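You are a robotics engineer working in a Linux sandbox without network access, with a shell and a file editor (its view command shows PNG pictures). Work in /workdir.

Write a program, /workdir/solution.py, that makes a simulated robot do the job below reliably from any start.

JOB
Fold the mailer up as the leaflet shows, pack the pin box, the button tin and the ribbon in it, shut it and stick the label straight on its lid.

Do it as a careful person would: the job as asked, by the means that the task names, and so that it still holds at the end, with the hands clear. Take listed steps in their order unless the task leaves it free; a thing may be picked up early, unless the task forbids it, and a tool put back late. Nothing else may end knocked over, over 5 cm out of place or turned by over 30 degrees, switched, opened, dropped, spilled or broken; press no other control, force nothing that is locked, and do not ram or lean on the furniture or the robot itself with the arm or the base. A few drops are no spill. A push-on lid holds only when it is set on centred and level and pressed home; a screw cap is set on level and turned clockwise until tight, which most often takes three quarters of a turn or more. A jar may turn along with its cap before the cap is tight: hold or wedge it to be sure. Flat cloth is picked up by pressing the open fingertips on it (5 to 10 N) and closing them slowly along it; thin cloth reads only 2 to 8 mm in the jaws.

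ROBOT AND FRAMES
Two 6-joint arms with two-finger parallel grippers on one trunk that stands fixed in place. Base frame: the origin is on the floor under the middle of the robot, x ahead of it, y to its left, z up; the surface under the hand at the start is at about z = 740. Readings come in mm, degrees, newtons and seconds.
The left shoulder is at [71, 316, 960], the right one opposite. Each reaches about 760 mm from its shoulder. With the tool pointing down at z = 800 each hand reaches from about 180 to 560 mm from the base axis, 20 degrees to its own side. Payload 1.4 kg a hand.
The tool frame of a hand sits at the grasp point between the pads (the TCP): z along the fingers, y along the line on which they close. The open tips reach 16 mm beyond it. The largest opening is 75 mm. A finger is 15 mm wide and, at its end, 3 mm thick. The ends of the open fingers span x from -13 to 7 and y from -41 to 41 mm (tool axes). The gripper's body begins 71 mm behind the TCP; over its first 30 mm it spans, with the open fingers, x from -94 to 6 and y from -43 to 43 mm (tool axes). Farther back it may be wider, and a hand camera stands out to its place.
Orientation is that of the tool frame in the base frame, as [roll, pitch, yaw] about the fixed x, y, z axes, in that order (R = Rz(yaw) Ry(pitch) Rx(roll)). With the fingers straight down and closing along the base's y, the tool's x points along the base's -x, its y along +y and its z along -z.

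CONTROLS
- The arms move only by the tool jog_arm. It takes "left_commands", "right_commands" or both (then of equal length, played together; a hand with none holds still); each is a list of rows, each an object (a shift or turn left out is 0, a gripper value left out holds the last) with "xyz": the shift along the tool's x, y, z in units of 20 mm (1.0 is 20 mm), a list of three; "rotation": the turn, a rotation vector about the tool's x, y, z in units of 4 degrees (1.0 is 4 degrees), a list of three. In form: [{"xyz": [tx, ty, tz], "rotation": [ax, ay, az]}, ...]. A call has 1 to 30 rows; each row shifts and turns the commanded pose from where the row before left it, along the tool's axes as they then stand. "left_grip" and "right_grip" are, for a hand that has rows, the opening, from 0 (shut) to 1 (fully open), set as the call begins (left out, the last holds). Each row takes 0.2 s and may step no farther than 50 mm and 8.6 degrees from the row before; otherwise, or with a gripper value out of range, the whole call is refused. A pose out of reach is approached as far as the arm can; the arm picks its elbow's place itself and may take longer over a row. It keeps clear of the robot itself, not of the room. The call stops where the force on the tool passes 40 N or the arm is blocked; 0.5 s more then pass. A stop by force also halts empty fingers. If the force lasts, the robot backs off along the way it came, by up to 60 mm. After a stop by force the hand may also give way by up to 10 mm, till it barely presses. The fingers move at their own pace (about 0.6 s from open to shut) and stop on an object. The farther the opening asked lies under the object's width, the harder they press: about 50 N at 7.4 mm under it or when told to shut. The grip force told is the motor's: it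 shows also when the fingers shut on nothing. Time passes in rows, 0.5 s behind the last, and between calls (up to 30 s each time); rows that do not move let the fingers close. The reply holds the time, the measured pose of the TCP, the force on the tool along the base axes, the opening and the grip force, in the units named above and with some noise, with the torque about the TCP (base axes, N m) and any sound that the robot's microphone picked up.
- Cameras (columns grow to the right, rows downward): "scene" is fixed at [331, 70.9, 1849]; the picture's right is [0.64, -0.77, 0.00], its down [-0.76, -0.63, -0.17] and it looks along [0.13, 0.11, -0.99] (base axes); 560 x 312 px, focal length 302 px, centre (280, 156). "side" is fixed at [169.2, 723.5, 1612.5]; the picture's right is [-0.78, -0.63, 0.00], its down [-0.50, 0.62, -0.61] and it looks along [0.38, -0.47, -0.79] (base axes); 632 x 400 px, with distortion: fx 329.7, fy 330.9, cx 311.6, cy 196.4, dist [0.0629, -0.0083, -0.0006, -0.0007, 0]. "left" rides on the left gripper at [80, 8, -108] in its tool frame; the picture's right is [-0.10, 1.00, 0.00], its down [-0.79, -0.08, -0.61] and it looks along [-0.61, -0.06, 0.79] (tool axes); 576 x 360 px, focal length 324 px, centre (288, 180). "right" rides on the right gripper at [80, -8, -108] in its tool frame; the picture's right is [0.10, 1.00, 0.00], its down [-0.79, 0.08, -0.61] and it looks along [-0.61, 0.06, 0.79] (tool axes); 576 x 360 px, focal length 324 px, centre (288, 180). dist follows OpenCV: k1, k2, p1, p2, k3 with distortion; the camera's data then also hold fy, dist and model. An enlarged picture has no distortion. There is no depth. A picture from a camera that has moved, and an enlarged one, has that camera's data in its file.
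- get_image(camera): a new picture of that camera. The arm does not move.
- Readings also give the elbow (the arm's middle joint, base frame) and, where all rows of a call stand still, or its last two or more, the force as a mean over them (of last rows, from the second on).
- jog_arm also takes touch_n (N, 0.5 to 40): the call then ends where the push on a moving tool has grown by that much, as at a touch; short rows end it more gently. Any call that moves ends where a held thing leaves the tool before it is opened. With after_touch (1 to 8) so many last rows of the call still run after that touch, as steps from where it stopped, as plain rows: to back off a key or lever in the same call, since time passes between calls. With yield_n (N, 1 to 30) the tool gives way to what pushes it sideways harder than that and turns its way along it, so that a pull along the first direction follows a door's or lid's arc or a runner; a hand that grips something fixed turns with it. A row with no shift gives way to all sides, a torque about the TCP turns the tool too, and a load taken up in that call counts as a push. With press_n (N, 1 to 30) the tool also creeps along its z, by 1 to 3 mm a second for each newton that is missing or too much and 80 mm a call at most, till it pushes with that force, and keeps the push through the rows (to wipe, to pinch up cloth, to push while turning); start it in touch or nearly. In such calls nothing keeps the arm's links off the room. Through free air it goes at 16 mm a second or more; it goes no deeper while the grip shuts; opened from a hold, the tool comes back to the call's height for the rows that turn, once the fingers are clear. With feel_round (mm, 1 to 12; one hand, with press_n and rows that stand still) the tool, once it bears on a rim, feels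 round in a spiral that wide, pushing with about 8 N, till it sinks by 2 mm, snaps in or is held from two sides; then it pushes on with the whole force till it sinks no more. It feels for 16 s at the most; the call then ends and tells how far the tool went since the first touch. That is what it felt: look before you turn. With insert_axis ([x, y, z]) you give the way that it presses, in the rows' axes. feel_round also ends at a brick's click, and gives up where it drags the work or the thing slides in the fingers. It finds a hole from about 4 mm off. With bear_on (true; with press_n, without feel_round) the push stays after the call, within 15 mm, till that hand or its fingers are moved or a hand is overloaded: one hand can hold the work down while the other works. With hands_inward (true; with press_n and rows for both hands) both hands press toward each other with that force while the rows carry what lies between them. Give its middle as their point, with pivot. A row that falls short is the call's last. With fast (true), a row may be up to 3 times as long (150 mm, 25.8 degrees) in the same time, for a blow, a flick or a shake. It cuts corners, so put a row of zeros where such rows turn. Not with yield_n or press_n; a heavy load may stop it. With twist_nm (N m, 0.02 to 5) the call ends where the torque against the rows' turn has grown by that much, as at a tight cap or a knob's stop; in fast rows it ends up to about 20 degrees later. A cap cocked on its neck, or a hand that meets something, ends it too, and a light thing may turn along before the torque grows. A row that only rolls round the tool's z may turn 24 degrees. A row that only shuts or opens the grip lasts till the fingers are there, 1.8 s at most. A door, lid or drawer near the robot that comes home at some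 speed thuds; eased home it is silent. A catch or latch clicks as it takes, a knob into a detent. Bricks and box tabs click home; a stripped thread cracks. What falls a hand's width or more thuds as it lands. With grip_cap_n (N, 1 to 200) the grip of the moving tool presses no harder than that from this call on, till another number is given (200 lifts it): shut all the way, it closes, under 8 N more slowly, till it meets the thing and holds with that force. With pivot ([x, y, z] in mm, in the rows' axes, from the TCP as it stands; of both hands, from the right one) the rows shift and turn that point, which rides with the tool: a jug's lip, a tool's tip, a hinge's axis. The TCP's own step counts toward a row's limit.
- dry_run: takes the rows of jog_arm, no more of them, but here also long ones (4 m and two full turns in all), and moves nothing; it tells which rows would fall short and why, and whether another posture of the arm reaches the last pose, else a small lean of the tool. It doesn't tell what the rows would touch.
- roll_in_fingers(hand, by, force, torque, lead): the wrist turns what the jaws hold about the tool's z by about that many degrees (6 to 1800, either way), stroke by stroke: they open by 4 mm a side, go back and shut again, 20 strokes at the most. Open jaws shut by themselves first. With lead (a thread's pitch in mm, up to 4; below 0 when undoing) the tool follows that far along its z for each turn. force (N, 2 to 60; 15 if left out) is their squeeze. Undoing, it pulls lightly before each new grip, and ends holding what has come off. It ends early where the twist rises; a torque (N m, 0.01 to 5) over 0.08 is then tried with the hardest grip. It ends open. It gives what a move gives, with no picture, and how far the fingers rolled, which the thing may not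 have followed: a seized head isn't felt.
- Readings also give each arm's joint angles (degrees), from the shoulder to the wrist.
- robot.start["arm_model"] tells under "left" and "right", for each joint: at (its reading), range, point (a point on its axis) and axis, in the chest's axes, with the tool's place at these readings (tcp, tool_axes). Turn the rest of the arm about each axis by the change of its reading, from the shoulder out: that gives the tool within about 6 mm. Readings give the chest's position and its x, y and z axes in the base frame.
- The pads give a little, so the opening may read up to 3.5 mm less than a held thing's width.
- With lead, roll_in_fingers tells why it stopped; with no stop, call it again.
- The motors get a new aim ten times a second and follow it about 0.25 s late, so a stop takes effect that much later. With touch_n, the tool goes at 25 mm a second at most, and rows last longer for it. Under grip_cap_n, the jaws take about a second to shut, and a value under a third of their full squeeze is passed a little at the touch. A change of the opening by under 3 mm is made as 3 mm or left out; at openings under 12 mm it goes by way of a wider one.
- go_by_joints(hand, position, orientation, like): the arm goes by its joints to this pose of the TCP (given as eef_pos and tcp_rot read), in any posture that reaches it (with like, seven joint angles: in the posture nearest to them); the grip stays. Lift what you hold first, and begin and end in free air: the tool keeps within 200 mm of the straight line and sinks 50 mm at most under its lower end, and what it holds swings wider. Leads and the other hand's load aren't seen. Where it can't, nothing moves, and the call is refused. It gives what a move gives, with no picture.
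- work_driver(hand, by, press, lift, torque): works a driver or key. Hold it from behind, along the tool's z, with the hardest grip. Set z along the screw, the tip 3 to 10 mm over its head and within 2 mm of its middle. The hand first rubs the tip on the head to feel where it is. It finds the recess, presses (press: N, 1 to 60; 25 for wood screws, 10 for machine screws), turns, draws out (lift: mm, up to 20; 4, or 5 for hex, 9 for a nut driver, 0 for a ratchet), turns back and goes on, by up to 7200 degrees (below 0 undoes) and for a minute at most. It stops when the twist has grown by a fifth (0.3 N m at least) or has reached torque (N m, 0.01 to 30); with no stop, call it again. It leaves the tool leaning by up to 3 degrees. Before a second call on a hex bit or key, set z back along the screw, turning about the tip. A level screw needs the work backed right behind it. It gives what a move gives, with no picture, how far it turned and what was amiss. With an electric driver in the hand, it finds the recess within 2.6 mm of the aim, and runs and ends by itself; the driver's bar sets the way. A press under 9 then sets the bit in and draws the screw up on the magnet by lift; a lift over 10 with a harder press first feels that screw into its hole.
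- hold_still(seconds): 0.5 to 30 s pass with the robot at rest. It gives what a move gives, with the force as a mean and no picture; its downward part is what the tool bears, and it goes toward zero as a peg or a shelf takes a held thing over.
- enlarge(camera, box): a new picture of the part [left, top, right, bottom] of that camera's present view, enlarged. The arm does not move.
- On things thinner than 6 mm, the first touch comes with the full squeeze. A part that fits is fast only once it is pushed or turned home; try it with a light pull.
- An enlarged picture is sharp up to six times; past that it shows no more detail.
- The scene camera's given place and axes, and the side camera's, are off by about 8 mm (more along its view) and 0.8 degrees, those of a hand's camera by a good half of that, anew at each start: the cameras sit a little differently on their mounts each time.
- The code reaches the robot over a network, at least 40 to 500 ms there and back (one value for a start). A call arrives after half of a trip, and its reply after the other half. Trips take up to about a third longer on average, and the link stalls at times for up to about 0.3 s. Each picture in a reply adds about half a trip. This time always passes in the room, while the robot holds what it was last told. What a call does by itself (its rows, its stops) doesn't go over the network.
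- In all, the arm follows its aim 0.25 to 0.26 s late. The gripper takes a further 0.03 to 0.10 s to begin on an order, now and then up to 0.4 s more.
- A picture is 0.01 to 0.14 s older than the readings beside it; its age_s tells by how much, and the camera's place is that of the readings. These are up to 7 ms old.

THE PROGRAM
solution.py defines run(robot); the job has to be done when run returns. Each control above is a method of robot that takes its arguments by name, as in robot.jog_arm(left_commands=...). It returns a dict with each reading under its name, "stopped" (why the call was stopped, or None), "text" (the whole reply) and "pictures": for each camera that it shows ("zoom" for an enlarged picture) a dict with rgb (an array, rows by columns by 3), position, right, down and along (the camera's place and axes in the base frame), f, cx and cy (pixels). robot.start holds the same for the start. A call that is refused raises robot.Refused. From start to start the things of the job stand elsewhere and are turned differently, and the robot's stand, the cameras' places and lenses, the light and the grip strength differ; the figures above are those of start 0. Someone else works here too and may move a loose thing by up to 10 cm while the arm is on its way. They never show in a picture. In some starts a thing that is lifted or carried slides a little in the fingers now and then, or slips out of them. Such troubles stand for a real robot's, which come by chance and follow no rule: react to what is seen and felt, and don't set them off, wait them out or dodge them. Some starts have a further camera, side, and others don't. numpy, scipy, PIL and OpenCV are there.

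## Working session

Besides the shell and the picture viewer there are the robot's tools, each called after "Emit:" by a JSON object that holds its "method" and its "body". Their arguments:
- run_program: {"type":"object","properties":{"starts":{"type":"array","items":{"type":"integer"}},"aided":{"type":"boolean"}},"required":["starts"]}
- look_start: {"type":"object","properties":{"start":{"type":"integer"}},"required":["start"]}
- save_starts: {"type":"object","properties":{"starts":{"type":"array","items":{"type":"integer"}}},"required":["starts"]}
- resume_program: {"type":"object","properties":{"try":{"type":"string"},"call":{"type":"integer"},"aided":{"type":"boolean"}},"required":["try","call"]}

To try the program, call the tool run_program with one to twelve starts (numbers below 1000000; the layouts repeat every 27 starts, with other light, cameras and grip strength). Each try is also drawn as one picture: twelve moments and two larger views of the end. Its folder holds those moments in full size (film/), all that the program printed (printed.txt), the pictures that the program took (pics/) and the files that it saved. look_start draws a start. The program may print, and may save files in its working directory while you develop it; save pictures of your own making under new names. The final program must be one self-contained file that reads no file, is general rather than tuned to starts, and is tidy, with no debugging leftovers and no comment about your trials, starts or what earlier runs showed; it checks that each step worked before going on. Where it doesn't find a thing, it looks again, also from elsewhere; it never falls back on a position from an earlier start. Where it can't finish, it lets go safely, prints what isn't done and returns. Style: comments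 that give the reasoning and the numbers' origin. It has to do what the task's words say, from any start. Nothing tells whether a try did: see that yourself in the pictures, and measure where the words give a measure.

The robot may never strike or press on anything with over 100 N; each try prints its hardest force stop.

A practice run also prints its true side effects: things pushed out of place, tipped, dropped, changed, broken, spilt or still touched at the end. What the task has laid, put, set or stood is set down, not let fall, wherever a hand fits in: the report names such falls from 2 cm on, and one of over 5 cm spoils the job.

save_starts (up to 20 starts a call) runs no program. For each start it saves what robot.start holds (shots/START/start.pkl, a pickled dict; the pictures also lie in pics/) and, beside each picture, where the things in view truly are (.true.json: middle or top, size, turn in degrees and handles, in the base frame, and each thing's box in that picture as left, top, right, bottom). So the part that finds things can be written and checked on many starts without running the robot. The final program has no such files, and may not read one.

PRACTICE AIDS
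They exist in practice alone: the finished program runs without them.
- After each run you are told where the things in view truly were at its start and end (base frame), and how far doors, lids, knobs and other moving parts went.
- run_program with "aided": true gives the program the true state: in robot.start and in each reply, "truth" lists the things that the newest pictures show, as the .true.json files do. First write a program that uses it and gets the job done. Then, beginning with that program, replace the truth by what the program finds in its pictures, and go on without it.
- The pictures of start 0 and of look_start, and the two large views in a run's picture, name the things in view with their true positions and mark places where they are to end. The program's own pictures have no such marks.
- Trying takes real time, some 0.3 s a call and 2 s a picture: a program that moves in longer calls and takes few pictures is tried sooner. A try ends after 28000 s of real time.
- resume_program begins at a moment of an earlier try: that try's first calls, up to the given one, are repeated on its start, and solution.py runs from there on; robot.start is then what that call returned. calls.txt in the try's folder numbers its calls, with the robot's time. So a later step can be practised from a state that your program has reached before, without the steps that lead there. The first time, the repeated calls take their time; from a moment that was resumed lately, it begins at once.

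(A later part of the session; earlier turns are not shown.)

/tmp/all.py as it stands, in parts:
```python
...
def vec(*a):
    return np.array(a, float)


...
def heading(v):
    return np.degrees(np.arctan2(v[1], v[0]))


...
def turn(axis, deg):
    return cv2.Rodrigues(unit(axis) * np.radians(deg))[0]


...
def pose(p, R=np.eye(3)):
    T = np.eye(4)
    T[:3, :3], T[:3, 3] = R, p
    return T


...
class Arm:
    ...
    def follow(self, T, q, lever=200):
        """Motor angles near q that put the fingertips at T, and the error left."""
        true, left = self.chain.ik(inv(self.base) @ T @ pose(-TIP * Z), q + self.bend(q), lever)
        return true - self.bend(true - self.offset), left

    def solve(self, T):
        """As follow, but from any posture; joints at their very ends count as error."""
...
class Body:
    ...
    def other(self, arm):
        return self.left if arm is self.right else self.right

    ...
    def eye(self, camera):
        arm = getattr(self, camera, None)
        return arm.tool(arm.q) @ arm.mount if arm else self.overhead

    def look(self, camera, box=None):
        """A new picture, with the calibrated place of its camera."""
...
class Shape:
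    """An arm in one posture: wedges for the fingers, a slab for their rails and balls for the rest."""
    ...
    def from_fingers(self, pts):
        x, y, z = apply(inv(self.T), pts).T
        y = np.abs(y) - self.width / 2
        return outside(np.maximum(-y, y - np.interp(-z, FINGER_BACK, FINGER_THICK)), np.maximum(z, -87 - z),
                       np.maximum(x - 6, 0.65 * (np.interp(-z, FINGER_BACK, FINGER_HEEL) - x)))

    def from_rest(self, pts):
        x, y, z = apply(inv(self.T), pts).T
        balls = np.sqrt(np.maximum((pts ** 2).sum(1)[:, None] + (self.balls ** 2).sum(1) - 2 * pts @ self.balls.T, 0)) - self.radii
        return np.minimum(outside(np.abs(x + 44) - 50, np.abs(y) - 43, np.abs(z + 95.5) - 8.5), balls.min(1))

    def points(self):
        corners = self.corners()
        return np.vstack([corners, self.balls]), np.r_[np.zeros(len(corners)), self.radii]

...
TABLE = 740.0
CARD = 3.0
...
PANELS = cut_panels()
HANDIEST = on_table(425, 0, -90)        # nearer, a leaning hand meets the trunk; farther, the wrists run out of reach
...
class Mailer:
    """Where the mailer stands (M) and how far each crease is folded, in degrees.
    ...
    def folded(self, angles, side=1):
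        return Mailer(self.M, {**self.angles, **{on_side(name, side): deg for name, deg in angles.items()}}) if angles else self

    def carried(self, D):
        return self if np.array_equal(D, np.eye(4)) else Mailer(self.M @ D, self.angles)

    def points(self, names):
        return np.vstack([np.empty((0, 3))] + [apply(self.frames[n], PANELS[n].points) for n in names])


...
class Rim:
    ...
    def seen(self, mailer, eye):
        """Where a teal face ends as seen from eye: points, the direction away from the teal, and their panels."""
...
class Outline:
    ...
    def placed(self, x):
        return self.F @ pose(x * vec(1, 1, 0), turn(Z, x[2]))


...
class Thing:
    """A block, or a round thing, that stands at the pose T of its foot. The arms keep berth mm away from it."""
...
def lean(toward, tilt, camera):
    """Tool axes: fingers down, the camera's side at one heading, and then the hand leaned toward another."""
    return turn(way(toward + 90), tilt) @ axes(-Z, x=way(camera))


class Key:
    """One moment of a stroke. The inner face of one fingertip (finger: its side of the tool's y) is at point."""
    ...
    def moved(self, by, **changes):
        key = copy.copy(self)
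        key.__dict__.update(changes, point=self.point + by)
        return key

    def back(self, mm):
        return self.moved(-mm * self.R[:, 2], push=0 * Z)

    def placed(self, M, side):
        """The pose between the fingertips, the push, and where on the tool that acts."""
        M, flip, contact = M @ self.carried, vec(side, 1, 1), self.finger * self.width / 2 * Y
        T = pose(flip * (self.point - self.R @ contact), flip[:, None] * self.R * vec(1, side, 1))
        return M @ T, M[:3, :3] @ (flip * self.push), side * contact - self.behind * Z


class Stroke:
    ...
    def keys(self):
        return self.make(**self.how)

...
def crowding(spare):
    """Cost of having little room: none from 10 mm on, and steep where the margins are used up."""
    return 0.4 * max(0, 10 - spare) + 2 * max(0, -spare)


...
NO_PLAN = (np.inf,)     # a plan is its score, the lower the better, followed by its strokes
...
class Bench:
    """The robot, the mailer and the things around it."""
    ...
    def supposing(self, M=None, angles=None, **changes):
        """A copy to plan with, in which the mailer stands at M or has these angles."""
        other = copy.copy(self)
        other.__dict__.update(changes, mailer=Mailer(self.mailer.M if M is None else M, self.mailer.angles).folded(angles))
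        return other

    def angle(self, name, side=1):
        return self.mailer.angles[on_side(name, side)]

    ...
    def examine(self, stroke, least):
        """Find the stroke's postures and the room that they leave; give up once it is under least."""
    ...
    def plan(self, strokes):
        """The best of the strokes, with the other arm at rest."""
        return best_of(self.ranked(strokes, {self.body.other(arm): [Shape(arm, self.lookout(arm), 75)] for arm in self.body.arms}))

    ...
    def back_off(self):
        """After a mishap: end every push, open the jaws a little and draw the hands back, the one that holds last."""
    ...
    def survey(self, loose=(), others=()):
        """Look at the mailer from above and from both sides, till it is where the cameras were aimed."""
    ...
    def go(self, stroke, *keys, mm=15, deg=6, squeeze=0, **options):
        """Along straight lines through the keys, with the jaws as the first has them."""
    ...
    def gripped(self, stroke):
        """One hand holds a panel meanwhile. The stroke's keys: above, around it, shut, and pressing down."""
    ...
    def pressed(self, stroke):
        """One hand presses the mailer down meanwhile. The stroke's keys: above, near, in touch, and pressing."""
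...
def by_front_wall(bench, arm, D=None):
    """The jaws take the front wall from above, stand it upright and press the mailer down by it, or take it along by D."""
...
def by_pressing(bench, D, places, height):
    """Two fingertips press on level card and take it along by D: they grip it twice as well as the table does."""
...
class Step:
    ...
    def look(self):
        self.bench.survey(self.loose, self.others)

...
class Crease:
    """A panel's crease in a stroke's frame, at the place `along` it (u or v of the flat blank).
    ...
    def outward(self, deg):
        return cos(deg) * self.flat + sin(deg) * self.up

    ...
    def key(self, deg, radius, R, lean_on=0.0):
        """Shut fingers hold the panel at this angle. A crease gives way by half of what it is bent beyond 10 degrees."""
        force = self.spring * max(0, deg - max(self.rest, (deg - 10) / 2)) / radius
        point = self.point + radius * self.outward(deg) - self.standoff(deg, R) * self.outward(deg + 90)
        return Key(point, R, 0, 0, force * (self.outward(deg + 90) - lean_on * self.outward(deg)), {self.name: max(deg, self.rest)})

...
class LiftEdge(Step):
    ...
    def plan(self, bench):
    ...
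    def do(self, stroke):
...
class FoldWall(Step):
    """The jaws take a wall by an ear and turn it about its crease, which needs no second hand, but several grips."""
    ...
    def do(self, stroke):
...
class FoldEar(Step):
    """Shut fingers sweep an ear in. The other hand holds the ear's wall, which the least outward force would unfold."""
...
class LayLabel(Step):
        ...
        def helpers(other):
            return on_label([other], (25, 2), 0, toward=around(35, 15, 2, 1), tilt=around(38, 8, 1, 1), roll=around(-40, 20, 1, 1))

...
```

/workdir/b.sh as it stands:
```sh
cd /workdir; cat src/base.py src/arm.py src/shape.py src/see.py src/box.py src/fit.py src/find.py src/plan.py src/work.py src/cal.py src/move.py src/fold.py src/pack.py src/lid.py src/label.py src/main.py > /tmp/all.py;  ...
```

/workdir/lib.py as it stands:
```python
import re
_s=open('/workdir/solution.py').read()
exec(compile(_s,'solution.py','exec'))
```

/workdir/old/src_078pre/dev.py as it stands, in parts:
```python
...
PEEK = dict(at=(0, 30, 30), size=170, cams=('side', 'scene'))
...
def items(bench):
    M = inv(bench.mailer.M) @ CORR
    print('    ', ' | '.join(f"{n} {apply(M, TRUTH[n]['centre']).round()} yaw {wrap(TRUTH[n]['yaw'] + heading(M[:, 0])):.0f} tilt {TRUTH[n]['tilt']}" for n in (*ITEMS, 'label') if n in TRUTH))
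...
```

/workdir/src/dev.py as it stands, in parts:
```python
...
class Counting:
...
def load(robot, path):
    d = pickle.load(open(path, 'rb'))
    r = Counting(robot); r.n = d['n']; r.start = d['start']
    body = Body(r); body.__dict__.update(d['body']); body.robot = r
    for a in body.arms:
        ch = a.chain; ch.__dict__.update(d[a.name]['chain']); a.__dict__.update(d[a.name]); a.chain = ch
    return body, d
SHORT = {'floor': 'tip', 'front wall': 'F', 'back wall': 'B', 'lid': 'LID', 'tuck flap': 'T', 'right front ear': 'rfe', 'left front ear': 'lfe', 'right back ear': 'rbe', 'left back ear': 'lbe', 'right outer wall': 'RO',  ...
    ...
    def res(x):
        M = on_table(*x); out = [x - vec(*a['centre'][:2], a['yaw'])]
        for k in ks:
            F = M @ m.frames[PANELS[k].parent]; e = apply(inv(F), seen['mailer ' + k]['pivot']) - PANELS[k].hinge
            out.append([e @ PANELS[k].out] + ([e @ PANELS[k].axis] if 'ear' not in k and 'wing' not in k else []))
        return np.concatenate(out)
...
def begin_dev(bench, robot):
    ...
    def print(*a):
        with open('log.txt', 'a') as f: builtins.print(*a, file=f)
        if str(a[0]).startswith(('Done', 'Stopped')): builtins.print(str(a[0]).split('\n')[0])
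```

```bash
cd /workdir && cat > exp.py <<'E'
RESUME = '081_start8/k05.pkl'; PEEK = False
def run(robot):
    global note, surveyed
    note = surveyed = lambda *a: None
    robot = Counting(robot)
    robot.start = pickle.load(open('/workdir/runs/' + RESUME, 'rb'))['start']
    bench, first = begin_dev(None, robot)
    r = bench.body.robot
    def tr(tag):
        rep = r.enlarge(camera='scene', box=[200, 60, 380, 200]); s = {t['name']: t for t in rep['truth']}
        print(f"  {tag}:", *[s.get('mailer ' + k, {}).get('now') for k in ('front wall', 'back wall')], end='')
    for name, d, push, mm, deg, up in (('still', (0, 0, 0), 1, 15, 6, 0), ('fast', (0, 70, -20), 1, 45, 8, 0), ('lifted', (0, 50, -20), 0, 15, 6, 5), ('press', (0, 50, -20), 0, 0, 0, 0), ('u', (60, 0, 0), 1, 8, 6, 0), ('v', (0, 50, 0), 1, 8, 6, 0), ('yaw', (0, 0, -25), 1, 8, 3, 0)):
      try:
        D = pose(vec(d[0], d[1], 0), turn(Z, d[2]))
        print(name, bench.mailer.M[:2, 3].round(), round(heading(bench.mailer.M[:, 0])), end=''); tr('before')
        if name == 'press':
            _, stroke = bench.plan(by_pressing(bench, D, (124, -124, 140, -140), CARD))
            with bench.pressed(stroke):
                tr('up')
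                bench.go(stroke, *stroke.keys[4:9], mm=12, deg=5)
                bench.mailer = bench.mailer.carried(D)
        else:
            _, stroke = bench.plan([s for arm in bench.body.arms for s in by_front_wall(bench, arm, D)])
            stroke.keys[3:8] = [k.moved(up * Z, push=-push * Z) for k in stroke.keys[3:8]]
            with bench.gripped(stroke):
                tr('up')
                bench.go(stroke, *stroke.keys[4:8] * (6 if name == 'still' else 1), squeeze=CARD, mm=mm, deg=deg)
                tr('there')
        tr('free'); print()
      except (Trouble, ValueError) as e: print('T', e); bench.back_off()
      bench.survey(['back wall'])
      if bench.angle('back wall') < 85.5 and name != 'yaw':
        step = FoldWall(bench, 'back wall', 86, 79)
        p = step.plan(bench)
        if p[0] < 12: step.do(p[1]); step.look()
E
sh b.sh
```

```text
(no output)
```

Emit:
{"method": "resume_program", "body": {"try": "081_start8", "call": 328, "aided": true}}

```text
start 8: the program ran to its end; ended at 1128 s after 251 calls; force stops 0; side effects: none; picture: runs/083_start8/film.png
truly, at the start (base frame, mm): mailer middle [356.0, 19.0, 741.0], turned -120.0 degrees; pin box middle [529.0, 301.0, 756.0], turned 80.0 degrees; mailer inside top [359.0, 17.0, 743.0], turned -120.0 degrees; button tin middle [604.0, 280.0, 756.0], turned 62.0 degrees; ribbon middle [454.0, 323.0, 756.0], turned 94.0 degrees; label middle [413.0, -328.0, 815.0], turned -117.0 degrees; mailer right front ear middle [232.0, -37.0, 741.0], turned to -0.0 degrees (shut 90.0, open 0.0); mailer right outer wall middle [293.0, -88.0, 741.0], turned to -0.0 degrees (shut 90.0, open 0.0); mailer right wall top middle [276.0, -117.0, 741.0], turned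 to 0.0 degrees (shut 90.0, open 0.0); mailer right inner wall middle [260.0, -145.0, 741.0], turned to 0.0 degrees (shut 90.0, open 0.0); mailer front wall middle [287.0, 59.0, 741.0], turned to -0.0 degrees (shut 90.0, open 0.0); mailer right back ear middle [367.0, -116.0, 741.0], turned to 0.0 degrees (shut 90.0, open 0.0); mailer back wall middle [425.0, -21.0, 741.0], turned to 0.0 degrees (shut 90.0, open 0.0); mailer left front ear middle [345.0, 155.0, 741.0], turned to -0.0 degrees (shut 90.0, open 0.0); mailer right lid wing middle [439.0, -150.0, 741.0], turned to 0.0 degrees (shut 90.0, open 0.0); mailer lid middle [492.0, -60.0, 741.0], turned to -0.0 degrees (shut 90.0, open 0.0)
truly, at the end (base frame, mm): mailer middle [441.0, 53.0, 741.0], turned -120.0 degrees; pin box middle [594.0, 260.0, 756.0], turned 102.0 degrees; mailer inside top [445.0, 51.0, 743.0], turned -120.0 degrees; button tin middle [631.0, 284.0, 756.0], turned 59.0 degrees; ribbon middle [478.0, 335.0, 756.0], turned 100.0 degrees; label middle [413.0, -328.0, 815.0], turned -117.0 degrees; label feeder middle [451.0, -348.0, 777.0], turned -117.0 degrees; mailer right lid wing middle [437.0, -65.0, 849.0], turned to -0.8 degrees (shut 90.0, open 0.0); mailer right inner wall middle [347.0, -111.0, 753.0], turned to 21.8 degrees (shut 90.0, open 0.0); mailer left front ear middle [447.0, 178.0, 769.0], turned to 1.1 degrees (shut 90.0, open 0.0); parts board middle [535.0, 307.0, 744.0], turned 72.0 degrees; mailer right wall top middle [362.0, -84.0, 742.0], turned to 0.3 degrees (shut 90.0, open 0.0); mailer left inner wall middle [535.0, 216.0, 754.0], turned to 23.0 degrees (shut 90.0, open 0.0); mailer right back ear middle [437.0, -71.0, 770.0], turned to -22.0 degrees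 (shut 90.0, open 0.0); mailer left lid wing middle [541.0, 116.0, 849.0], turned to -0.5 degrees (shut 90.0, open 0.0); mailer left wall top middle [520.0, 190.0, 742.0], turned to 1.0 degrees (shut 90.0, open 0.0)
truly, parts that move: mailer right front ear turns from 90 (shut) to 0 (open) degrees: -0 at the start, -0 to 3.6 on the way, 3.5 at the end; mailer right outer wall turns from 90 (shut) to 0 (open) degrees: -0 at the start, -0.1 to 3.3 on the way, 0.1 at the end; mailer right wall top turns from 90 (shut) to 0 (open) degrees: 0 at the start, 0 to 3.1 on the way, 0.3 at the end; mailer right inner wall turns from 90 (shut) to 0 (open) degrees: 0 at the start, 0 to 22.5 on the way, 21.8 at the end; mailer front wall turns from 90 (shut) to 0 (open) degrees: -0 at the start, -0 to 91.3 on the way, 71.6 at the end; mailer right back ear turns from 90 (shut) to 0 (open) degrees: 0 at the start, -50.6 to 0 on the way, -22 at the end; mailer back wall turns from 90 (shut) to 0 (open) degrees: 0 at the start, 0 to 151.8 on the way, 86.6 at the end; mailer left front ear turns from 90 (shut) to 0 (open) degrees: -0 at the start, -0 to 1.2 on the way, 1.1 at the end
still [334.  66.] -59  before: None None  up: 88.8 87.7  there: 89.4 87.4  free: 75.1 87.2
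fast [333.  70.] -59  before: None None  up: 89.2 86.8  there: 90.6 85.2  free: 75.4 84.9
  [388] held tip [99.9 22.2 34.6] w 2.2 f [ -0.3   0.4 -11.7]:  
lifted [372.  95.] -72  before: None None  up: 85.4 89.0  there: 88.5 88.4  free: 74.2 87.3
press [415. 115.] -91  before: None None  up: 74.2 86.4  free: 74.1 84.8
  [456] held tip [100.   23.5  34.2] w 2.2 f [ -1.4   1.1 -13.6]:  
u [431. 100.] -93  before: None None  up: 88.3 89.2  there: 89.0 85.9  free: 71.9 85.8
  [501] held tip [100.7  26.5  33. ] w 2.4 f [  0.9  -1.1 -10.3]:  
v [416.  42.] -81  before: None None  up: 88.3 89.0  there: 91.3 85.0  free: 71.6 84.8
  [545] held tip [100.8  22.3  30.9] w 2.2 f [  0.6  -0.7 -10.5]:  
yaw [434.  59.] -93  before: None None  up: 88.8 89.2  there: 89.0 86.8  free: 71.6 86.6
```

```bash
cd /workdir
echo "STOP = None" > exp.py; sh b.sh; cat dry.py; cat > t.py <<'E'
from lib import *
import sys
class R0: 
    Refused=Exception
d=pickle.load(open('runs/081_start8/k06.pkl','rb')); R0.start=d['start']
body,d=load(R0,'runs/081_start8/k06.pkl'); b=Bench(body); b.ground=TABLE; b.span=(-600,700)
print(body.right.chain.lo, body.right.chain.hi)
E
python3 t.py
```

```text
import sys,io,contextlib,os,time,pickle,multiprocessing as mp
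os.environ['OMP_NUM_THREADS']='1'
exec(compile(open('/workdir/solution.py').read(),'solution.py','exec'))
os.makedirs('/tmp/dry',exist_ok=True); os.chdir('/tmp/dry')
LAY=pickle.load(open('/workdir/lay.pkl','rb')); rng=np.random.default_rng(int(os.environ.get('SEED',0)))
class Fake:
    class Refused(Exception): pass
    def __init__(s,i): s.start=pickle.load(open(f'/workdir/shots/{i}/start.pkl','rb')); s.i=i; s.rows=0; s.hold=2.3
    def rep(s):
        r={'stopped':None,'text':'heard click','time':0}
        for a in s.bench.body.arms:
            T=a.chain.fk(a.aim_q);a.wanted=a.aim_q;n=a.name
            r.update({n+'_eef_pos':T[:3,3],n+'_tcp_rot':Rot.from_matrix(T[:3,:3]).as_euler('xyz',degrees=True),n+'_joint angles':np.insert(a.aim_q,2,0),n+'_force':np.zeros(3),n+'_width':max(s.hold,a.grip*75)})
        return r
    def jog_arm(s,**k):
        s.rows+=len(k.get('left_commands') or k['right_commands'])+3
        if 'grip_cap_n' in k: s.hold=s.w if k['grip_cap_n']==GENTLE else 2.3
        return s.rep()
    def hold_still(s,**k): return s.rep()
class Counting(Counting):
    def __getattr__(s,k): s.n+=1; return getattr(s.r,k)
def get_ready(b):
    f=b.body.robot.r; f.bench=b; M,b.table,foot=LAY[f.i]; b.mailer=Mailer(M); b.things=things_of(f.i)
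    b.things['leaflet']=Thing(foot@pose(10*Y,turn(X,-25)),(520,10,330),16)
    b.widen(*[y for y in range(-900,900,10) if b.on_top(450,y)],*b.things['feeder'].T[1,3]+(-150,150),*[b.things[n].T[1,3]+100 for n in ITEMS])
    b.rest(*b.body.arms)
    if os.environ.get('CAL'):
        for arm in b.body.arms:
            for q in view_postures(b,arm): b.travel(arm,q,75)
            b.rest(arm)
        list(b.viewpoints())
    b.ground=TABLE
def see(b,cams,loose=(),others=()):
    if 'lid' in loose and 'back wall' in loose:
        b.mailer=Mailer(b.mailer.M@pose(np.r_[rng.normal(size=2)*8,0],turn(Z,rng.normal()*5)),b.mailer.angles)
    if len(cams)>2: print('  <>',b.mailer.M[:2,3].round(),round(heading(b.mailer.M[:,0])),compare(b.mailer,b.mailer).split('|')[1][:50])
    return 0,1
Bench.see=see
_go=Bench.go
def go(b,s,*keys,**k): b.body.robot.r.w=keys[0].width-1; return _go(b,s,*keys,**k)
Bench.go=go
Bench.inspect=lambda b,name,cam,T,*a: T
def find_label(b,likely): return b.standing('label',likely)
def peek(*a,**k): pass
to_log=lpeek=checkpoint=peek; RESUME=None; STOP=int(os.environ['STOP']) if 'STOP' in os.environ else None
def one(i):
    out=io.StringIO(); t0=time.time(); f=Fake(i)
    with contextlib.redirect_stdout(out):
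        try: run(f)
        except Exception: import traceback; print('Stopped',traceback.format_exc())
    s=out.getvalue(); open(f'/tmp/dry/{i}.txt','w').write(s)
    sc=[float(x) for x in re.findall(r'\* ([\d.]+) ',s)]
    return f"{i}: {time.time()-t0:.0f}s calls {f.bench.body.robot.n} sim {f.rows/5:.0f}s moves {s.count('* move')} tries {s.count('== ')} troubles {s.count('TROUBLE')} staged {s.count('staged')//2} "+' '.join(l[:140] for l in s.splitlines() if l.startswith('Stopped'))
if __name__=='__main__':
    ids=[int(a) for a in sys.argv[1:]] or range(27)
    for r in mp.Pool(2).imap_unordered(one,ids): print(r,flush=True)
[-148.  -88.    2.  -88.    2. -118.] [173. 118. 175.  88. 178. 118.]
```

```bash
cd /workdir && cat > off.py <<'E'
import os; os.environ['OMP_NUM_THREADS']='1'
from lib import *
import sys
class R0: Refused=Exception
def bench_of(path, things=False):
    d=pickle.load(open('/workdir/runs/'+path,'rb')); R0.start=d['start']
    body,d=load(R0,'/workdir/runs/'+path); b=Bench(body); b.ground=TABLE; b.span=d['span']; b.table=d['table']
    b.mailer=Mailer(d['M'],d['angles'])
    if things: b.things,b.packed=({n: Thing(*v) for n, v in d[k].items()} for k in ('things', 'packed'))
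    return b
E
cat > t.py <<'E'
from off import *
b=bench_of('081_start8/k06.pkl')
for a in b.body.arms: a.offset=0*a.offset; a.base=np.eye(4)
arm=b.body.right
for tip in ((126,62,12),(65,22,12),(126,-62,12),(65,-22,12)):
  print(tip)
  for toward,tilt,roll in ((0,50,-90),(-20,50,-90),(-36,50,-90),(-36,40,-90),(-20,50,-60),(-36,50,-60),(-20,50,-30),(0,50,0),(-30,50,0),(0,50,90),(-20,50,60)):
    T=Key(tip,lean(toward,tilt,toward+roll),0).placed(HANDIEST,1)[0]; q,left=arm.solve(T)
    print('  ',toward,tilt,roll,q.round(),round(left))
E
python3 t.py
```

```text
(126, 62, 12)
   0 50 -90 [ 4. 62. 74. 38. 40.  6.] 0
   -20 50 -90 [  4.  50. 102.   1.  45.  34.] 0
   -36 50 -90 [  5.  45. 118. -22.  55.  54.] 0
   -36 40 -90 [  8.  43. 111.  -5.  62.  51.] 0
   -20 50 -60 [  6.  48. 103.   1.  46.   7.] 0
   -36 50 -60 [  7.  43. 117. -20.  56.  26.] 0
   -20 50 -30 [  8.  44. 106.  -1.  47. -20.] 0
   0 50 0 [  8.  49.  92.  28.  40. -77.] 0
   -30 50 0 [ 12.  38. 119. -17.  55. -36.] 0
   0 50 90 [  13.   48.  130.  -47.   41. -118.] 105
   -20 50 60 [  11.   39.  124.  -15.   49. -107.] 0
(65, 22, 12)
   0 50 -90 [12. 55. 91. 19. 41. 19.] 0
   -20 50 -90 [ 13.  46. 114. -14.  50.  45.] 0
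   -36 50 -90 [ 16.  43. 126. -33.  62.  63.] 0
   -36 40 -90 [ 18.  40. 120. -15.  68.  61.] 0
   -20 50 -60 [ 15.  43. 114. -13.  51.  18.] 0
   -36 50 -60 [ 18.  40. 125. -30.  63.  35.] 0
   -20 50 -30 [ 18.  40. 116. -14.  53. -10.] 0
   0 50 0 [ 18.  43. 105.  11.  43. -64.] 0
   -30 50 0 [ 23.  36. 126. -27.  62. -26.] 0
   0 50 90 [  23.   44.  134.  -44.   48. -118.] 80
   -20 50 60 [ 23.  37. 131. -28.  56. -95.] 0
(126, -62, 12)
   0 50 -90 [  6.  43. 117.  13.  40.   9.] 0
   -20 50 -90 [  5.  36. 137. -21.  46.  36.] 0
   -36 50 -90 [  8.  35. 149. -45.  56.  56.] 0
   -36 40 -90 [ 11.  29. 144. -25.  64.  55.] 0
   -20 50 -60 [  8.  32. 138. -20.  47.  10.] 0
   -36 50 -60 [ 11.  31. 149. -42.  58.  29.] 0
   -20 50 -30 [ 12.  29. 141. -22.  49. -16.] 0
   0 50 0 [ 12.  30. 130.   5.  41. -72.] 0
   -30 50 0 [ 17.  25. 150. -38.  59. -31.] 0
   0 50 90 [  23.   40.  159.  -64.   51. -118.] 90
   -20 50 60 [  17.   27.  155.  -39.   52. -100.] 0
(65, -22, 12)
   0 50 -90 [ 14.  48. 106.  10.  42.  21.] 0
   -20 50 -90 [ 15.  41. 126. -23.  51.  47.] 0
   -36 50 -90 [ 18.  39. 137. -42.  63.  65.] 0
   -36 40 -90 [ 20.  35. 131. -22.  69.  63.] 0
   -20 50 -60 [ 17.  38. 126. -21.  52.  20.] 0
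   -36 50 -60 [ 20.  36. 136. -38.  65.  37.] 0
   -20 50 -30 [ 20.  35. 128. -22.  54.  -7.] 0
   0 50 0 [ 20.  37. 118.   2.  44. -61.] 0
   -30 50 0 [ 26.  32. 136. -34.  64. -24.] 0
   0 50 90 [  27.   40.  144.  -49.   51. -118.] 72
   -20 50 60 [ 26.  33. 142. -36.  58. -92.] 0
```

```bash
cd /workdir && cat >> off.py <<'E'
def show(b, strokes, n=4):
    out=[]
    for s in strokes:
        sp=b.examine(s,-60); out.append((s.cost+crowding(sp),s))
    for c,s in sorted(out,key=lambda x:x[0])[:n]: note(f'{c:.1f}',s)
def spy(step, b, n=3):
    def pp(self, strokes, helpers):
        show(self,strokes,n); show(self,helpers(self.body.other(strokes[0].arm)),n); return NO_PLAN
    old=Bench.plan_pair; Bench.plan_pair=pp
    try: step.plan(b)
    finally: Bench.plan_pair=old
    p=step.plan(b); print('PAIR',round(p[0],1)); note('',*p[1:])
E
cat > t.py <<'E'
from off import *
b=bench_of('081_start8/k08.pkl',True)
st=FoldEar(b,b.body.left,'right back ear'); spy(st,b)
b.things={}; spy(st,b); spy(st,b.supposing(HANDIEST))
b=bench_of('081_start8/k06.pkl',True)
st=FoldEar(b,b.body.right,'right back ear'); spy(st,b.supposing(HANDIEST)); b.things={}; spy(st,b.supposing(HANDIEST))
E
python3 t.py
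```

```text
  * 11.1 left -1 {toward: -28, tilt: 56} things:-3 card:-2
  * 12.0 left -1 {toward: -20, tilt: 56} things:-2 card:-3
  * 12.8 left -1 {toward: -36, tilt: 56} things:-3 card:-2
  * 36.5 right 1 {u: 65, slant: 35} reach:-13 card:6
  * 42.6 right 1 {u: 55, slant: 35} reach:-16
  * 48.9 right 1 {u: 45, slant: 35} reach:-18
PAIR inf
  * 9.1 left -1 {toward: -28, tilt: 56} card:-2
  * 10.6 left -1 {toward: -36, tilt: 56} card:-2
  * 12.0 left -1 {toward: -20, tilt: 56} card:-3
  * 36.5 right 1 {u: 65, slant: 35} reach:-13 card:6
  * 42.6 right 1 {u: 55, slant: 35} reach:-16
  * 48.9 right 1 {u: 45, slant: 35} reach:-18
PAIR inf
  * 9.1 left -1 {toward: -28, tilt: 56} card:-2
  * 10.6 left -1 {toward: -36, tilt: 56} card:-2
  * 12.0 left -1 {toward: -20, tilt: 56} card:-3
  * 2.9 right 1 {u: 55, slant: 35} reach:5
  * 3.7 right 1 {u: 45, slant: 35} reach:6
  * 4.2 right 1 {u: 65, slant: 35} reach:5 card:6
PAIR 12.0
  *  left -1 {toward: -28, tilt: 56} card:-2
  *  right 1 {u: 55, slant: 35} reach:5
  * 31.7 right 1 {toward: -36, tilt: 44} things:-7 card:-9
  * 35.9 right 1 {toward: -12, tilt: 44} things:-0 card:-12
  * 35.9 right 1 {toward: -20, tilt: 44} things:-1 card:-12
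  * 1.0 left -1 {u: 55, slant: 35} 
  * 2.0 left -1 {u: 45, slant: 35} 
  * 3.5 left -1 {u: 35, slant: 35} 
PAIR inf
  * 10.2 right 1 {toward: -36, tilt: 50} card:-1
  * 12.4 right 1 {toward: -20, tilt: 56} card:-3
  * 14.5 right 1 {toward: -28, tilt: 56} card:-4
  * 1.0 left -1 {u: 55, slant: 35} 
  * 2.0 left -1 {u: 45, slant: 35} 
  * 3.5 left -1 {u: 35, slant: 35} 
PAIR 11.2
  *  right 1 {toward: -36, tilt: 50} card:-1
  *  left -1 {u: 55, slant: 35} 
```

```bash
cd /workdir && cat > t.py <<'E'
from off import *
b=bench_of('081_start8/k06.pkl')
arm=b.body.right
def stroke_for(b,name,first,last,tilt,roll,MOST=140):
    front='front' in name; held=b.supposing(HANDIEST,angles={PANELS[name].parent:90})
    crease = Crease(held.mailer, name, 1, -59 if front else 59)
    def Rr(deg):
        t=np.interp(deg,[0,MOST],[first,last]); return lean(t,tilt,t+roll)
    behind = crease.key(crease.rest, 36, Rr(0)).moved(-14 * crease.outward(crease.rest + 90))
    sweep = [crease.key(deg, 37, Rr(deg)) for deg in np.linspace(crease.rest, MOST, 7)]
    home = [crease.key(deg, radius, Rr(deg)).moved(0, push=0 * Z, angles={name: max(deg, 85)}) for deg, radius in ((120, 37), (90, 38), (60, 43))]
    return held,[behind.moved(40 * X + 20 * Z), behind] + sweep + home + [home[-1].back(50)]
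def worst(held,keys,name):
    out=[]
    for i,k in enumerate(keys):
        T=k.placed(held.mailer.M,1)[0]; q,_=arm.solve(T) if i==0 else arm.follow(T,q); s=Shape(arm,q,0); m=held.mailer.folded(k.angles)
        for n in ('right inner wall','right lid wing','back wall','front wall','right front ear','right back ear'):
            if n!=name:
                p=m.points([n]); p=p[p[:,2]>TABLE+5]; out.append((round(min(s.from_fingers(p).min()-1,s.from_rest(p).min()-4),1),i,SHORT[n]))
    out.sort(); seen={}
    for o in out: seen.setdefault(o[2],o)
    return [tuple(map(str,o)) for o in list(seen.values())[:3]],out[0][0]
for name,ang in (('right back ear',{}),('right back ear',{'right front ear':4}),('right front ear',{'right front ear':4,'right back ear':80})):
    print(name,ang); bb=b.supposing(angles=ang); res=[]
    for p in itertools.product((10,-10,-30),(-10,-25,-40),(38,44,50),(-90,-65,-40)):
        w,m=worst(*stroke_for(bb,name,*p),name); res.append((-m,p,w))
    res.sort()
    for r in res[:4]+[r for r in res if r[1][3]==-90][:3]: print('  ',r[1],' '.join(':'.join(x) for x in r[2]))
E
python3 t.py
```

```text
right back ear {}
   (-30, -40, 50, -90) 2.7:8:rw 2.8:8:rfe 6.0:3:RI
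   (-10, -40, 50, -90) 2.7:8:rw 2.8:8:rfe 6.1:4:RI
   (10, -40, 50, -90) 2.7:8:rw 2.8:8:rfe 6.3:4:RI
   (-30, -40, 44, -90) -6.4:8:rw 3.7:8:rfe 13.1:8:B
   (-30, -40, 50, -90) 2.7:8:rw 2.8:8:rfe 6.0:3:RI
   (-10, -40, 50, -90) 2.7:8:rw 2.8:8:rfe 6.1:4:RI
   (10, -40, 50, -90) 2.7:8:rw 2.8:8:rfe 6.3:4:RI
right back ear {'right front ear': 4}
   (-30, -40, 50, -90) 2.7:8:rw 5.4:8:rfe 6.0:3:RI
   (-10, -40, 50, -90) 2.7:8:rw 5.4:8:rfe 6.1:4:RI
   (10, -40, 50, -90) 2.7:8:rw 5.4:8:rfe 6.3:4:RI
   (-30, -40, 44, -90) -6.4:8:rw 9.7:9:rfe 13.1:8:B
   (-30, -40, 50, -90) 2.7:8:rw 5.4:8:rfe 6.0:3:RI
   (-10, -40, 50, -90) 2.7:8:rw 5.4:8:rfe 6.1:4:RI
   (10, -40, 50, -90) 2.7:8:rw 5.4:8:rfe 6.3:4:RI
right front ear {'right front ear': 4, 'right back ear': 80}
   (-30, -25, 50, -90) 2.6:8:rbe 6.2:4:RI 8.6:8:rw
   (-10, -25, 50, -90) 2.1:9:rbe 6.2:4:RI 8.6:8:rw
   (-30, -25, 50, -65) 0.9:8:rbe 3.6:8:F 4.8:7:rw
   (10, -25, 50, -90) 0.9:9:rbe 6.5:4:RI 7.7:9:rw
   (-30, -25, 50, -90) 2.6:8:rbe 6.2:4:RI 8.6:8:rw
   (-10, -25, 50, -90) 2.1:9:rbe 6.2:4:RI 8.6:8:rw
   (10, -25, 50, -90) 0.9:9:rbe 6.5:4:RI 7.7:9:rw
```

```bash
cd /workdir && W=170 ./lg 081 "fold up the back wall #0 call 96" | sed -n '1,/k04/p' | grep -vE "^ <[0-9]+> [0-9.]+ at [^|]*$" | sed 's/ err [-0-9. ]*|/ |/; s/ heard:.*/ C/' | cut -c1-150; W=170 ./lg 081 "== shut the lid" | grep -vE "^ <[0-9]+> [0-9.]+ at [^|]*$" | sed -E 's/ (F|B|[rl][fb]e|[RL][OTI])=[-0-9()]*//g; s/ heard:.*//' | cut -c1-150
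```

```text
== fold up the back wall #0 call 96
 here 37.4 free 26.8 best 22.8 after 0
 * move [425 40] -105 x1.0 left 1 {u: -124, toward: 0, tilt: 0} 
 <111> 0.57 at [393 48] -117 | rbe=31
 <114> 0.63 at [392 48] -117 | rbe=31
 * move [425 40] -105 x1.0 left 1 {u: 124, toward: 180, tilt: 0} 
 <133> 0.55 at [411 46] -107 | rbe=31
 * 22.9 right 1 (24, 1, ([[6, 83], [31, 31]])) table:4 card:4
 [142] held tip [104.8 37.6 41.4] w 2.2 f [-2.9 2.6 -8.4]: B=81 rbe=32 | M -6.5 -7.2 1.8 
 <149> 0.51 at [408 55] -105 | B=41 rbe=29
== fold up the back wall #1 call 149
 * 33.8 right 1 (32, 1, ([[41, 92], [53, 39]])) card:-5
 [163] held tip [106 34.3 36.9] w 2.2 f [-1 1.4 -5.8]: B=86 rbe=48 | M 8.3 -13.9 7.1 tilt 1 
 <170> 0.52 at [395 52] -100 | B=46 rbe=31
== fold up the back wall #2 call 170
 * 4.7 left -1 (56, -1, ([[57, 160], [23, -53]])) reach:10 things:8
 [184] held tip [93.9 19.2 33.5] w 2.2 f [0.1 1.8 -14.4]: B=148 lbe=-44 LO=2 | M 4.8 -34.3 -12.3 tilt 1 
 <191> 0.64 at [406 44] -97 | B=85 rbe=-4 lbe=-17
k01 call 192
== lift the right inner wall #0 call 192
 * 5.8 left 1 {deg: 50, tilt: 16} card:6 aimtrunk:5
 [207] tipped tip [159.4 -33.9 6.9] w 54.8 f [-1 -0.1 -20.8]: B=85 rbe=-4 RI=50 | M -4.4 0.9 -0.2 
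 <213> 0.63 at [407 49] -97 | B=85 rbe=-4 lbe=-17 RI=21
k02 call 214
== lift the left inner wall #0 call 214
 * 5.0 left -1 {deg: 50, tilt: 16} things:7 card:7
 [227] tipped tip [158.5 -28 7.3] w 54.8 f [-0.4 -0.3 -19.8]: B=85 lbe=-17 LI=51 | M 0.2 -0.1 -0.1 
 <233> 0.63 at [404 38] -96 | B=81 rbe=-4 lbe=-18 RI=21 LI=22
k03 call 234
== lift the right front ear #0 call 234
 * 0.0 left 1 {deg: 60, tilt: 0} 
 [252] tipped tip [80.1 -79.7 5.1] w 37.3 f [-0.5 -0.1 -19 ]: B=80 rfe=30 rbe=-4 RI=23 | M -7.7 2.4 -1.3 
 <258> 0.61 at [407 46] -97 | B=80 rfe=31 rbe=-4 lbe=-18 RI=21 LI=22
== fold up the front wall #0 call 258
 * 35.5 right 1 (8, -1, ([[5, 31], [43, 50]])) trunk:7 card:8 aimtrunk:7
 [271] held tip [99.6 -64.8 36.1] w 2.2 f [1.2 -0.9 -3.2]: F=24 B=80 rfe=50 rbe=-4 RI=23 | M -5.2 10.5 -1.5 
 <278> 0.61 at [419 48] -100 | F=10 B=80 rfe=33(30) rbe=-4 lbe=-18 RI=21 LI=22
== fold up the front wall #1 call 278
 * 13.3 right 1 (32, 1, ([[22, 134], [45, -31]])) trunk:8 table:7 things:1 card:4 aimtrunk:3
 [293] held tip [103.9 -17.9 37.2] w 2.2 f [0.4 -1.4 -7.9]: F=128 B=79 rfe=-20 rbe=-4 RI=22 | M 0.6 38.8 -12.8 
 <300> 0.53 at [351 76] -71 | F=74 B=79 rfe=4 rbe=-4 lbe=-17 RI=22 LI=22
 <304> 0.58 at [351 76] -71 | F=75 B=79 rfe=4 rbe=-4 lbe=-17 RI=21 LI=22
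k04 call 305
== shut the lid #0 call 1218
 * 1.0 left -1 {u: 0, pitch: 38} 
 * 1.0 right 1 {v: -20, toward: 0, tilt: 45} 
 [1241] 1 [0 -16.7 146 ] [-0.4 -0.6 -2.2] tip [-0.1 -16.2 147.7] w 44.3 f [-0.3 -0.9 -2.4]: LID=16 T=92 rw=94 lw=94 | M -1.1 0.8 0.1 
 [1245] 2 [0 -31.8 129.5] [-1.4 -0.7 -4.7] tip [-1 -31.9 131.4] w 44.3 f [-1 -0.9 -4.3]: LID=29 T=92 rw=94 lw=94 | M -1.1 0.8 0.1 he
 [1252] 5 [0 -43.2 110.3] [1.4 1.6 -0.6] tip [4.4 -45.6 108.9] w 42.9 f [0.8 1.5 -0.1]: LID=45 T=89 rw=94 lw=94 | M -1.2 0.9 0.0 hear
 [1257] 3 [0 -39.8 104.6] [0.6 1.8 -2.1] tip [3.9 -37.6 106.2] w 38.9 f [-0.3 1.5 -2.4]: LID=44 T=104 rw=94 lw=94 | M -1.2 0.9 0.0 he
 [1259] 0 [0 -35.7 99.8] [0.6 2.4 -2 ] tip [4.8 -37 97.8] w 35.1 f [-1.4 3.8 -3.4]: LID=49 T=110 rw=94 lw=94 | M -1.2 0.9 0.0
 [1266] 5 [0 -30.9 96.1] [4 -3.1 2.7] tip [3.8 -28.7 97.3] w 31.3 f [2.4 -2.5 1.2]: LID=46 T=123 rw=94 lw=94 | M -1.3 1.2 -0.3
 [1271] 3 [0 -34.8 84.7] [0.3 1 -2 ] tip [3.6 -33.4 86.3] w 31.3 f [-2.9 4.5 -6.2]: LID=53 T=123 rw=94 lw=94 | M -1.3 1.2 -0.3
 [1273] 0 [0 -37.1 72.8] [0.3 1.2 -1.8] tip [3.5 -36.2 74.4] w 31.6 f [-0.9 2.7 -3 ]: LID=61 T=123 rw=94 lw=94 | M -1.3 1.2 -0.3 hear
 [1275] [0 -19.1 92.6] [0 -1 -2.8] tip [3 -15.6 92.3] w 40.5 f [-0.1 -1.8 -2.2]: LID=69 T=105 rw=94 lw=94 | M -1.3 1.2 -0.3
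 [1277] [0 -22.6 80.3] [0 -0.7 -3.9] tip [1.7 -22 76.8] w 40.5 f [0.9 -1.7 -1.7]: LID=82 T=97 rw=94 lw=94 | M -1.3 1.2 -0.3
 [1279] [0 -24 67.7] [0 -0 -5] tip [1.8 -21.5 76.3] w 40.2 f [-2.9 1.3 -8.6]: LID=82 T=97 rw=94 lw=94 | M -1.3 1.2 -0.3
 [1281] [0 -24 67.7] [0 -0 -14] tip [2.1 -23.1 75.3] w 40.5 f [-2.2 0.9 -16.9]: LID=82 T=96 rw=94 lw=94 | M -1.3 1.2 -0.3
 [1283] [0 -24 67.7] [0 0 0] tip [2.6 -22.1 76.3] w 40.2 f [-3 1.4 -4.2]: LID=82 T=96 rw=94 lw=94 | M -1.3 1.2 -0.3
 [1285] [0 -24 112.7] [0 0 0] tip [5 -23.2 111.1] w 40.5 f [-0.8 -0 -0.6]: LID=82 T=97 rw=94 | M -1.3 1.2 -0.3
 <1293> 0.41 at [421 42] -91 err 0.6 -0.7 -0.0 | LID=87(82) T=89(97) rw=94 lw=96
k20 call 1294
== lay the label on the lid #0 call 1294
 (1295) label scene 0.86 at [416 -319 815] by [0 0 -0.7] err [0.1 -0.3] -0.9
 * 0.0 right 1 {dip: 30, camera: 1} 
 * 2.0 right 1 {dip: 35, camera: 1} 
 * 2.0 left -1 {toward: 20, tilt: 46, roll: -40} 
 (1301) label right 0.89 at [415 -320 815] by [0.5 0 1 ] err [-0.1 -0.7] 0.1
 (1318) label scene 0.80 at [429 42 869] by [1.3 0.7 0 ] err [0.4 -1.7] 0.1
 [1324] down tip [-1.6 -26.3 80.9] w 0.3 f [-0.4 1.3 -2.8]: LID=82 T=97 rw=94 lw=94 | M -1.1 -1.1 -0.5
 <1343> 0.36 at [419 42] -92 err 0.6 -0.7 0.0 | LID=87(82) T=89(97) rw=94 lw=96
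 (1344) label scene 0.89 at [417 38 802] by [3.8 -1.3 -0.7] err [-2.7 -2.8] 0.2
k21 call 1345
== stick the label down straight #0 call 1345
 * 3.7 left -1 {toward: -90, tilt: 10, roll: 0} card:1
 <1363> 0.34 at [401 43] -90 err 0.6 -1.2 -0.0 | LID=87(82) T=89(97) rw=94 lw=96
 (1364) label scene 0.88 at [399 39 802] by [3.8 -1.3 -0.7] err [-2.4 -2.4] 0.1
k22 call 1365
Done: the mailer is folded, packed, shut and labelled.
```

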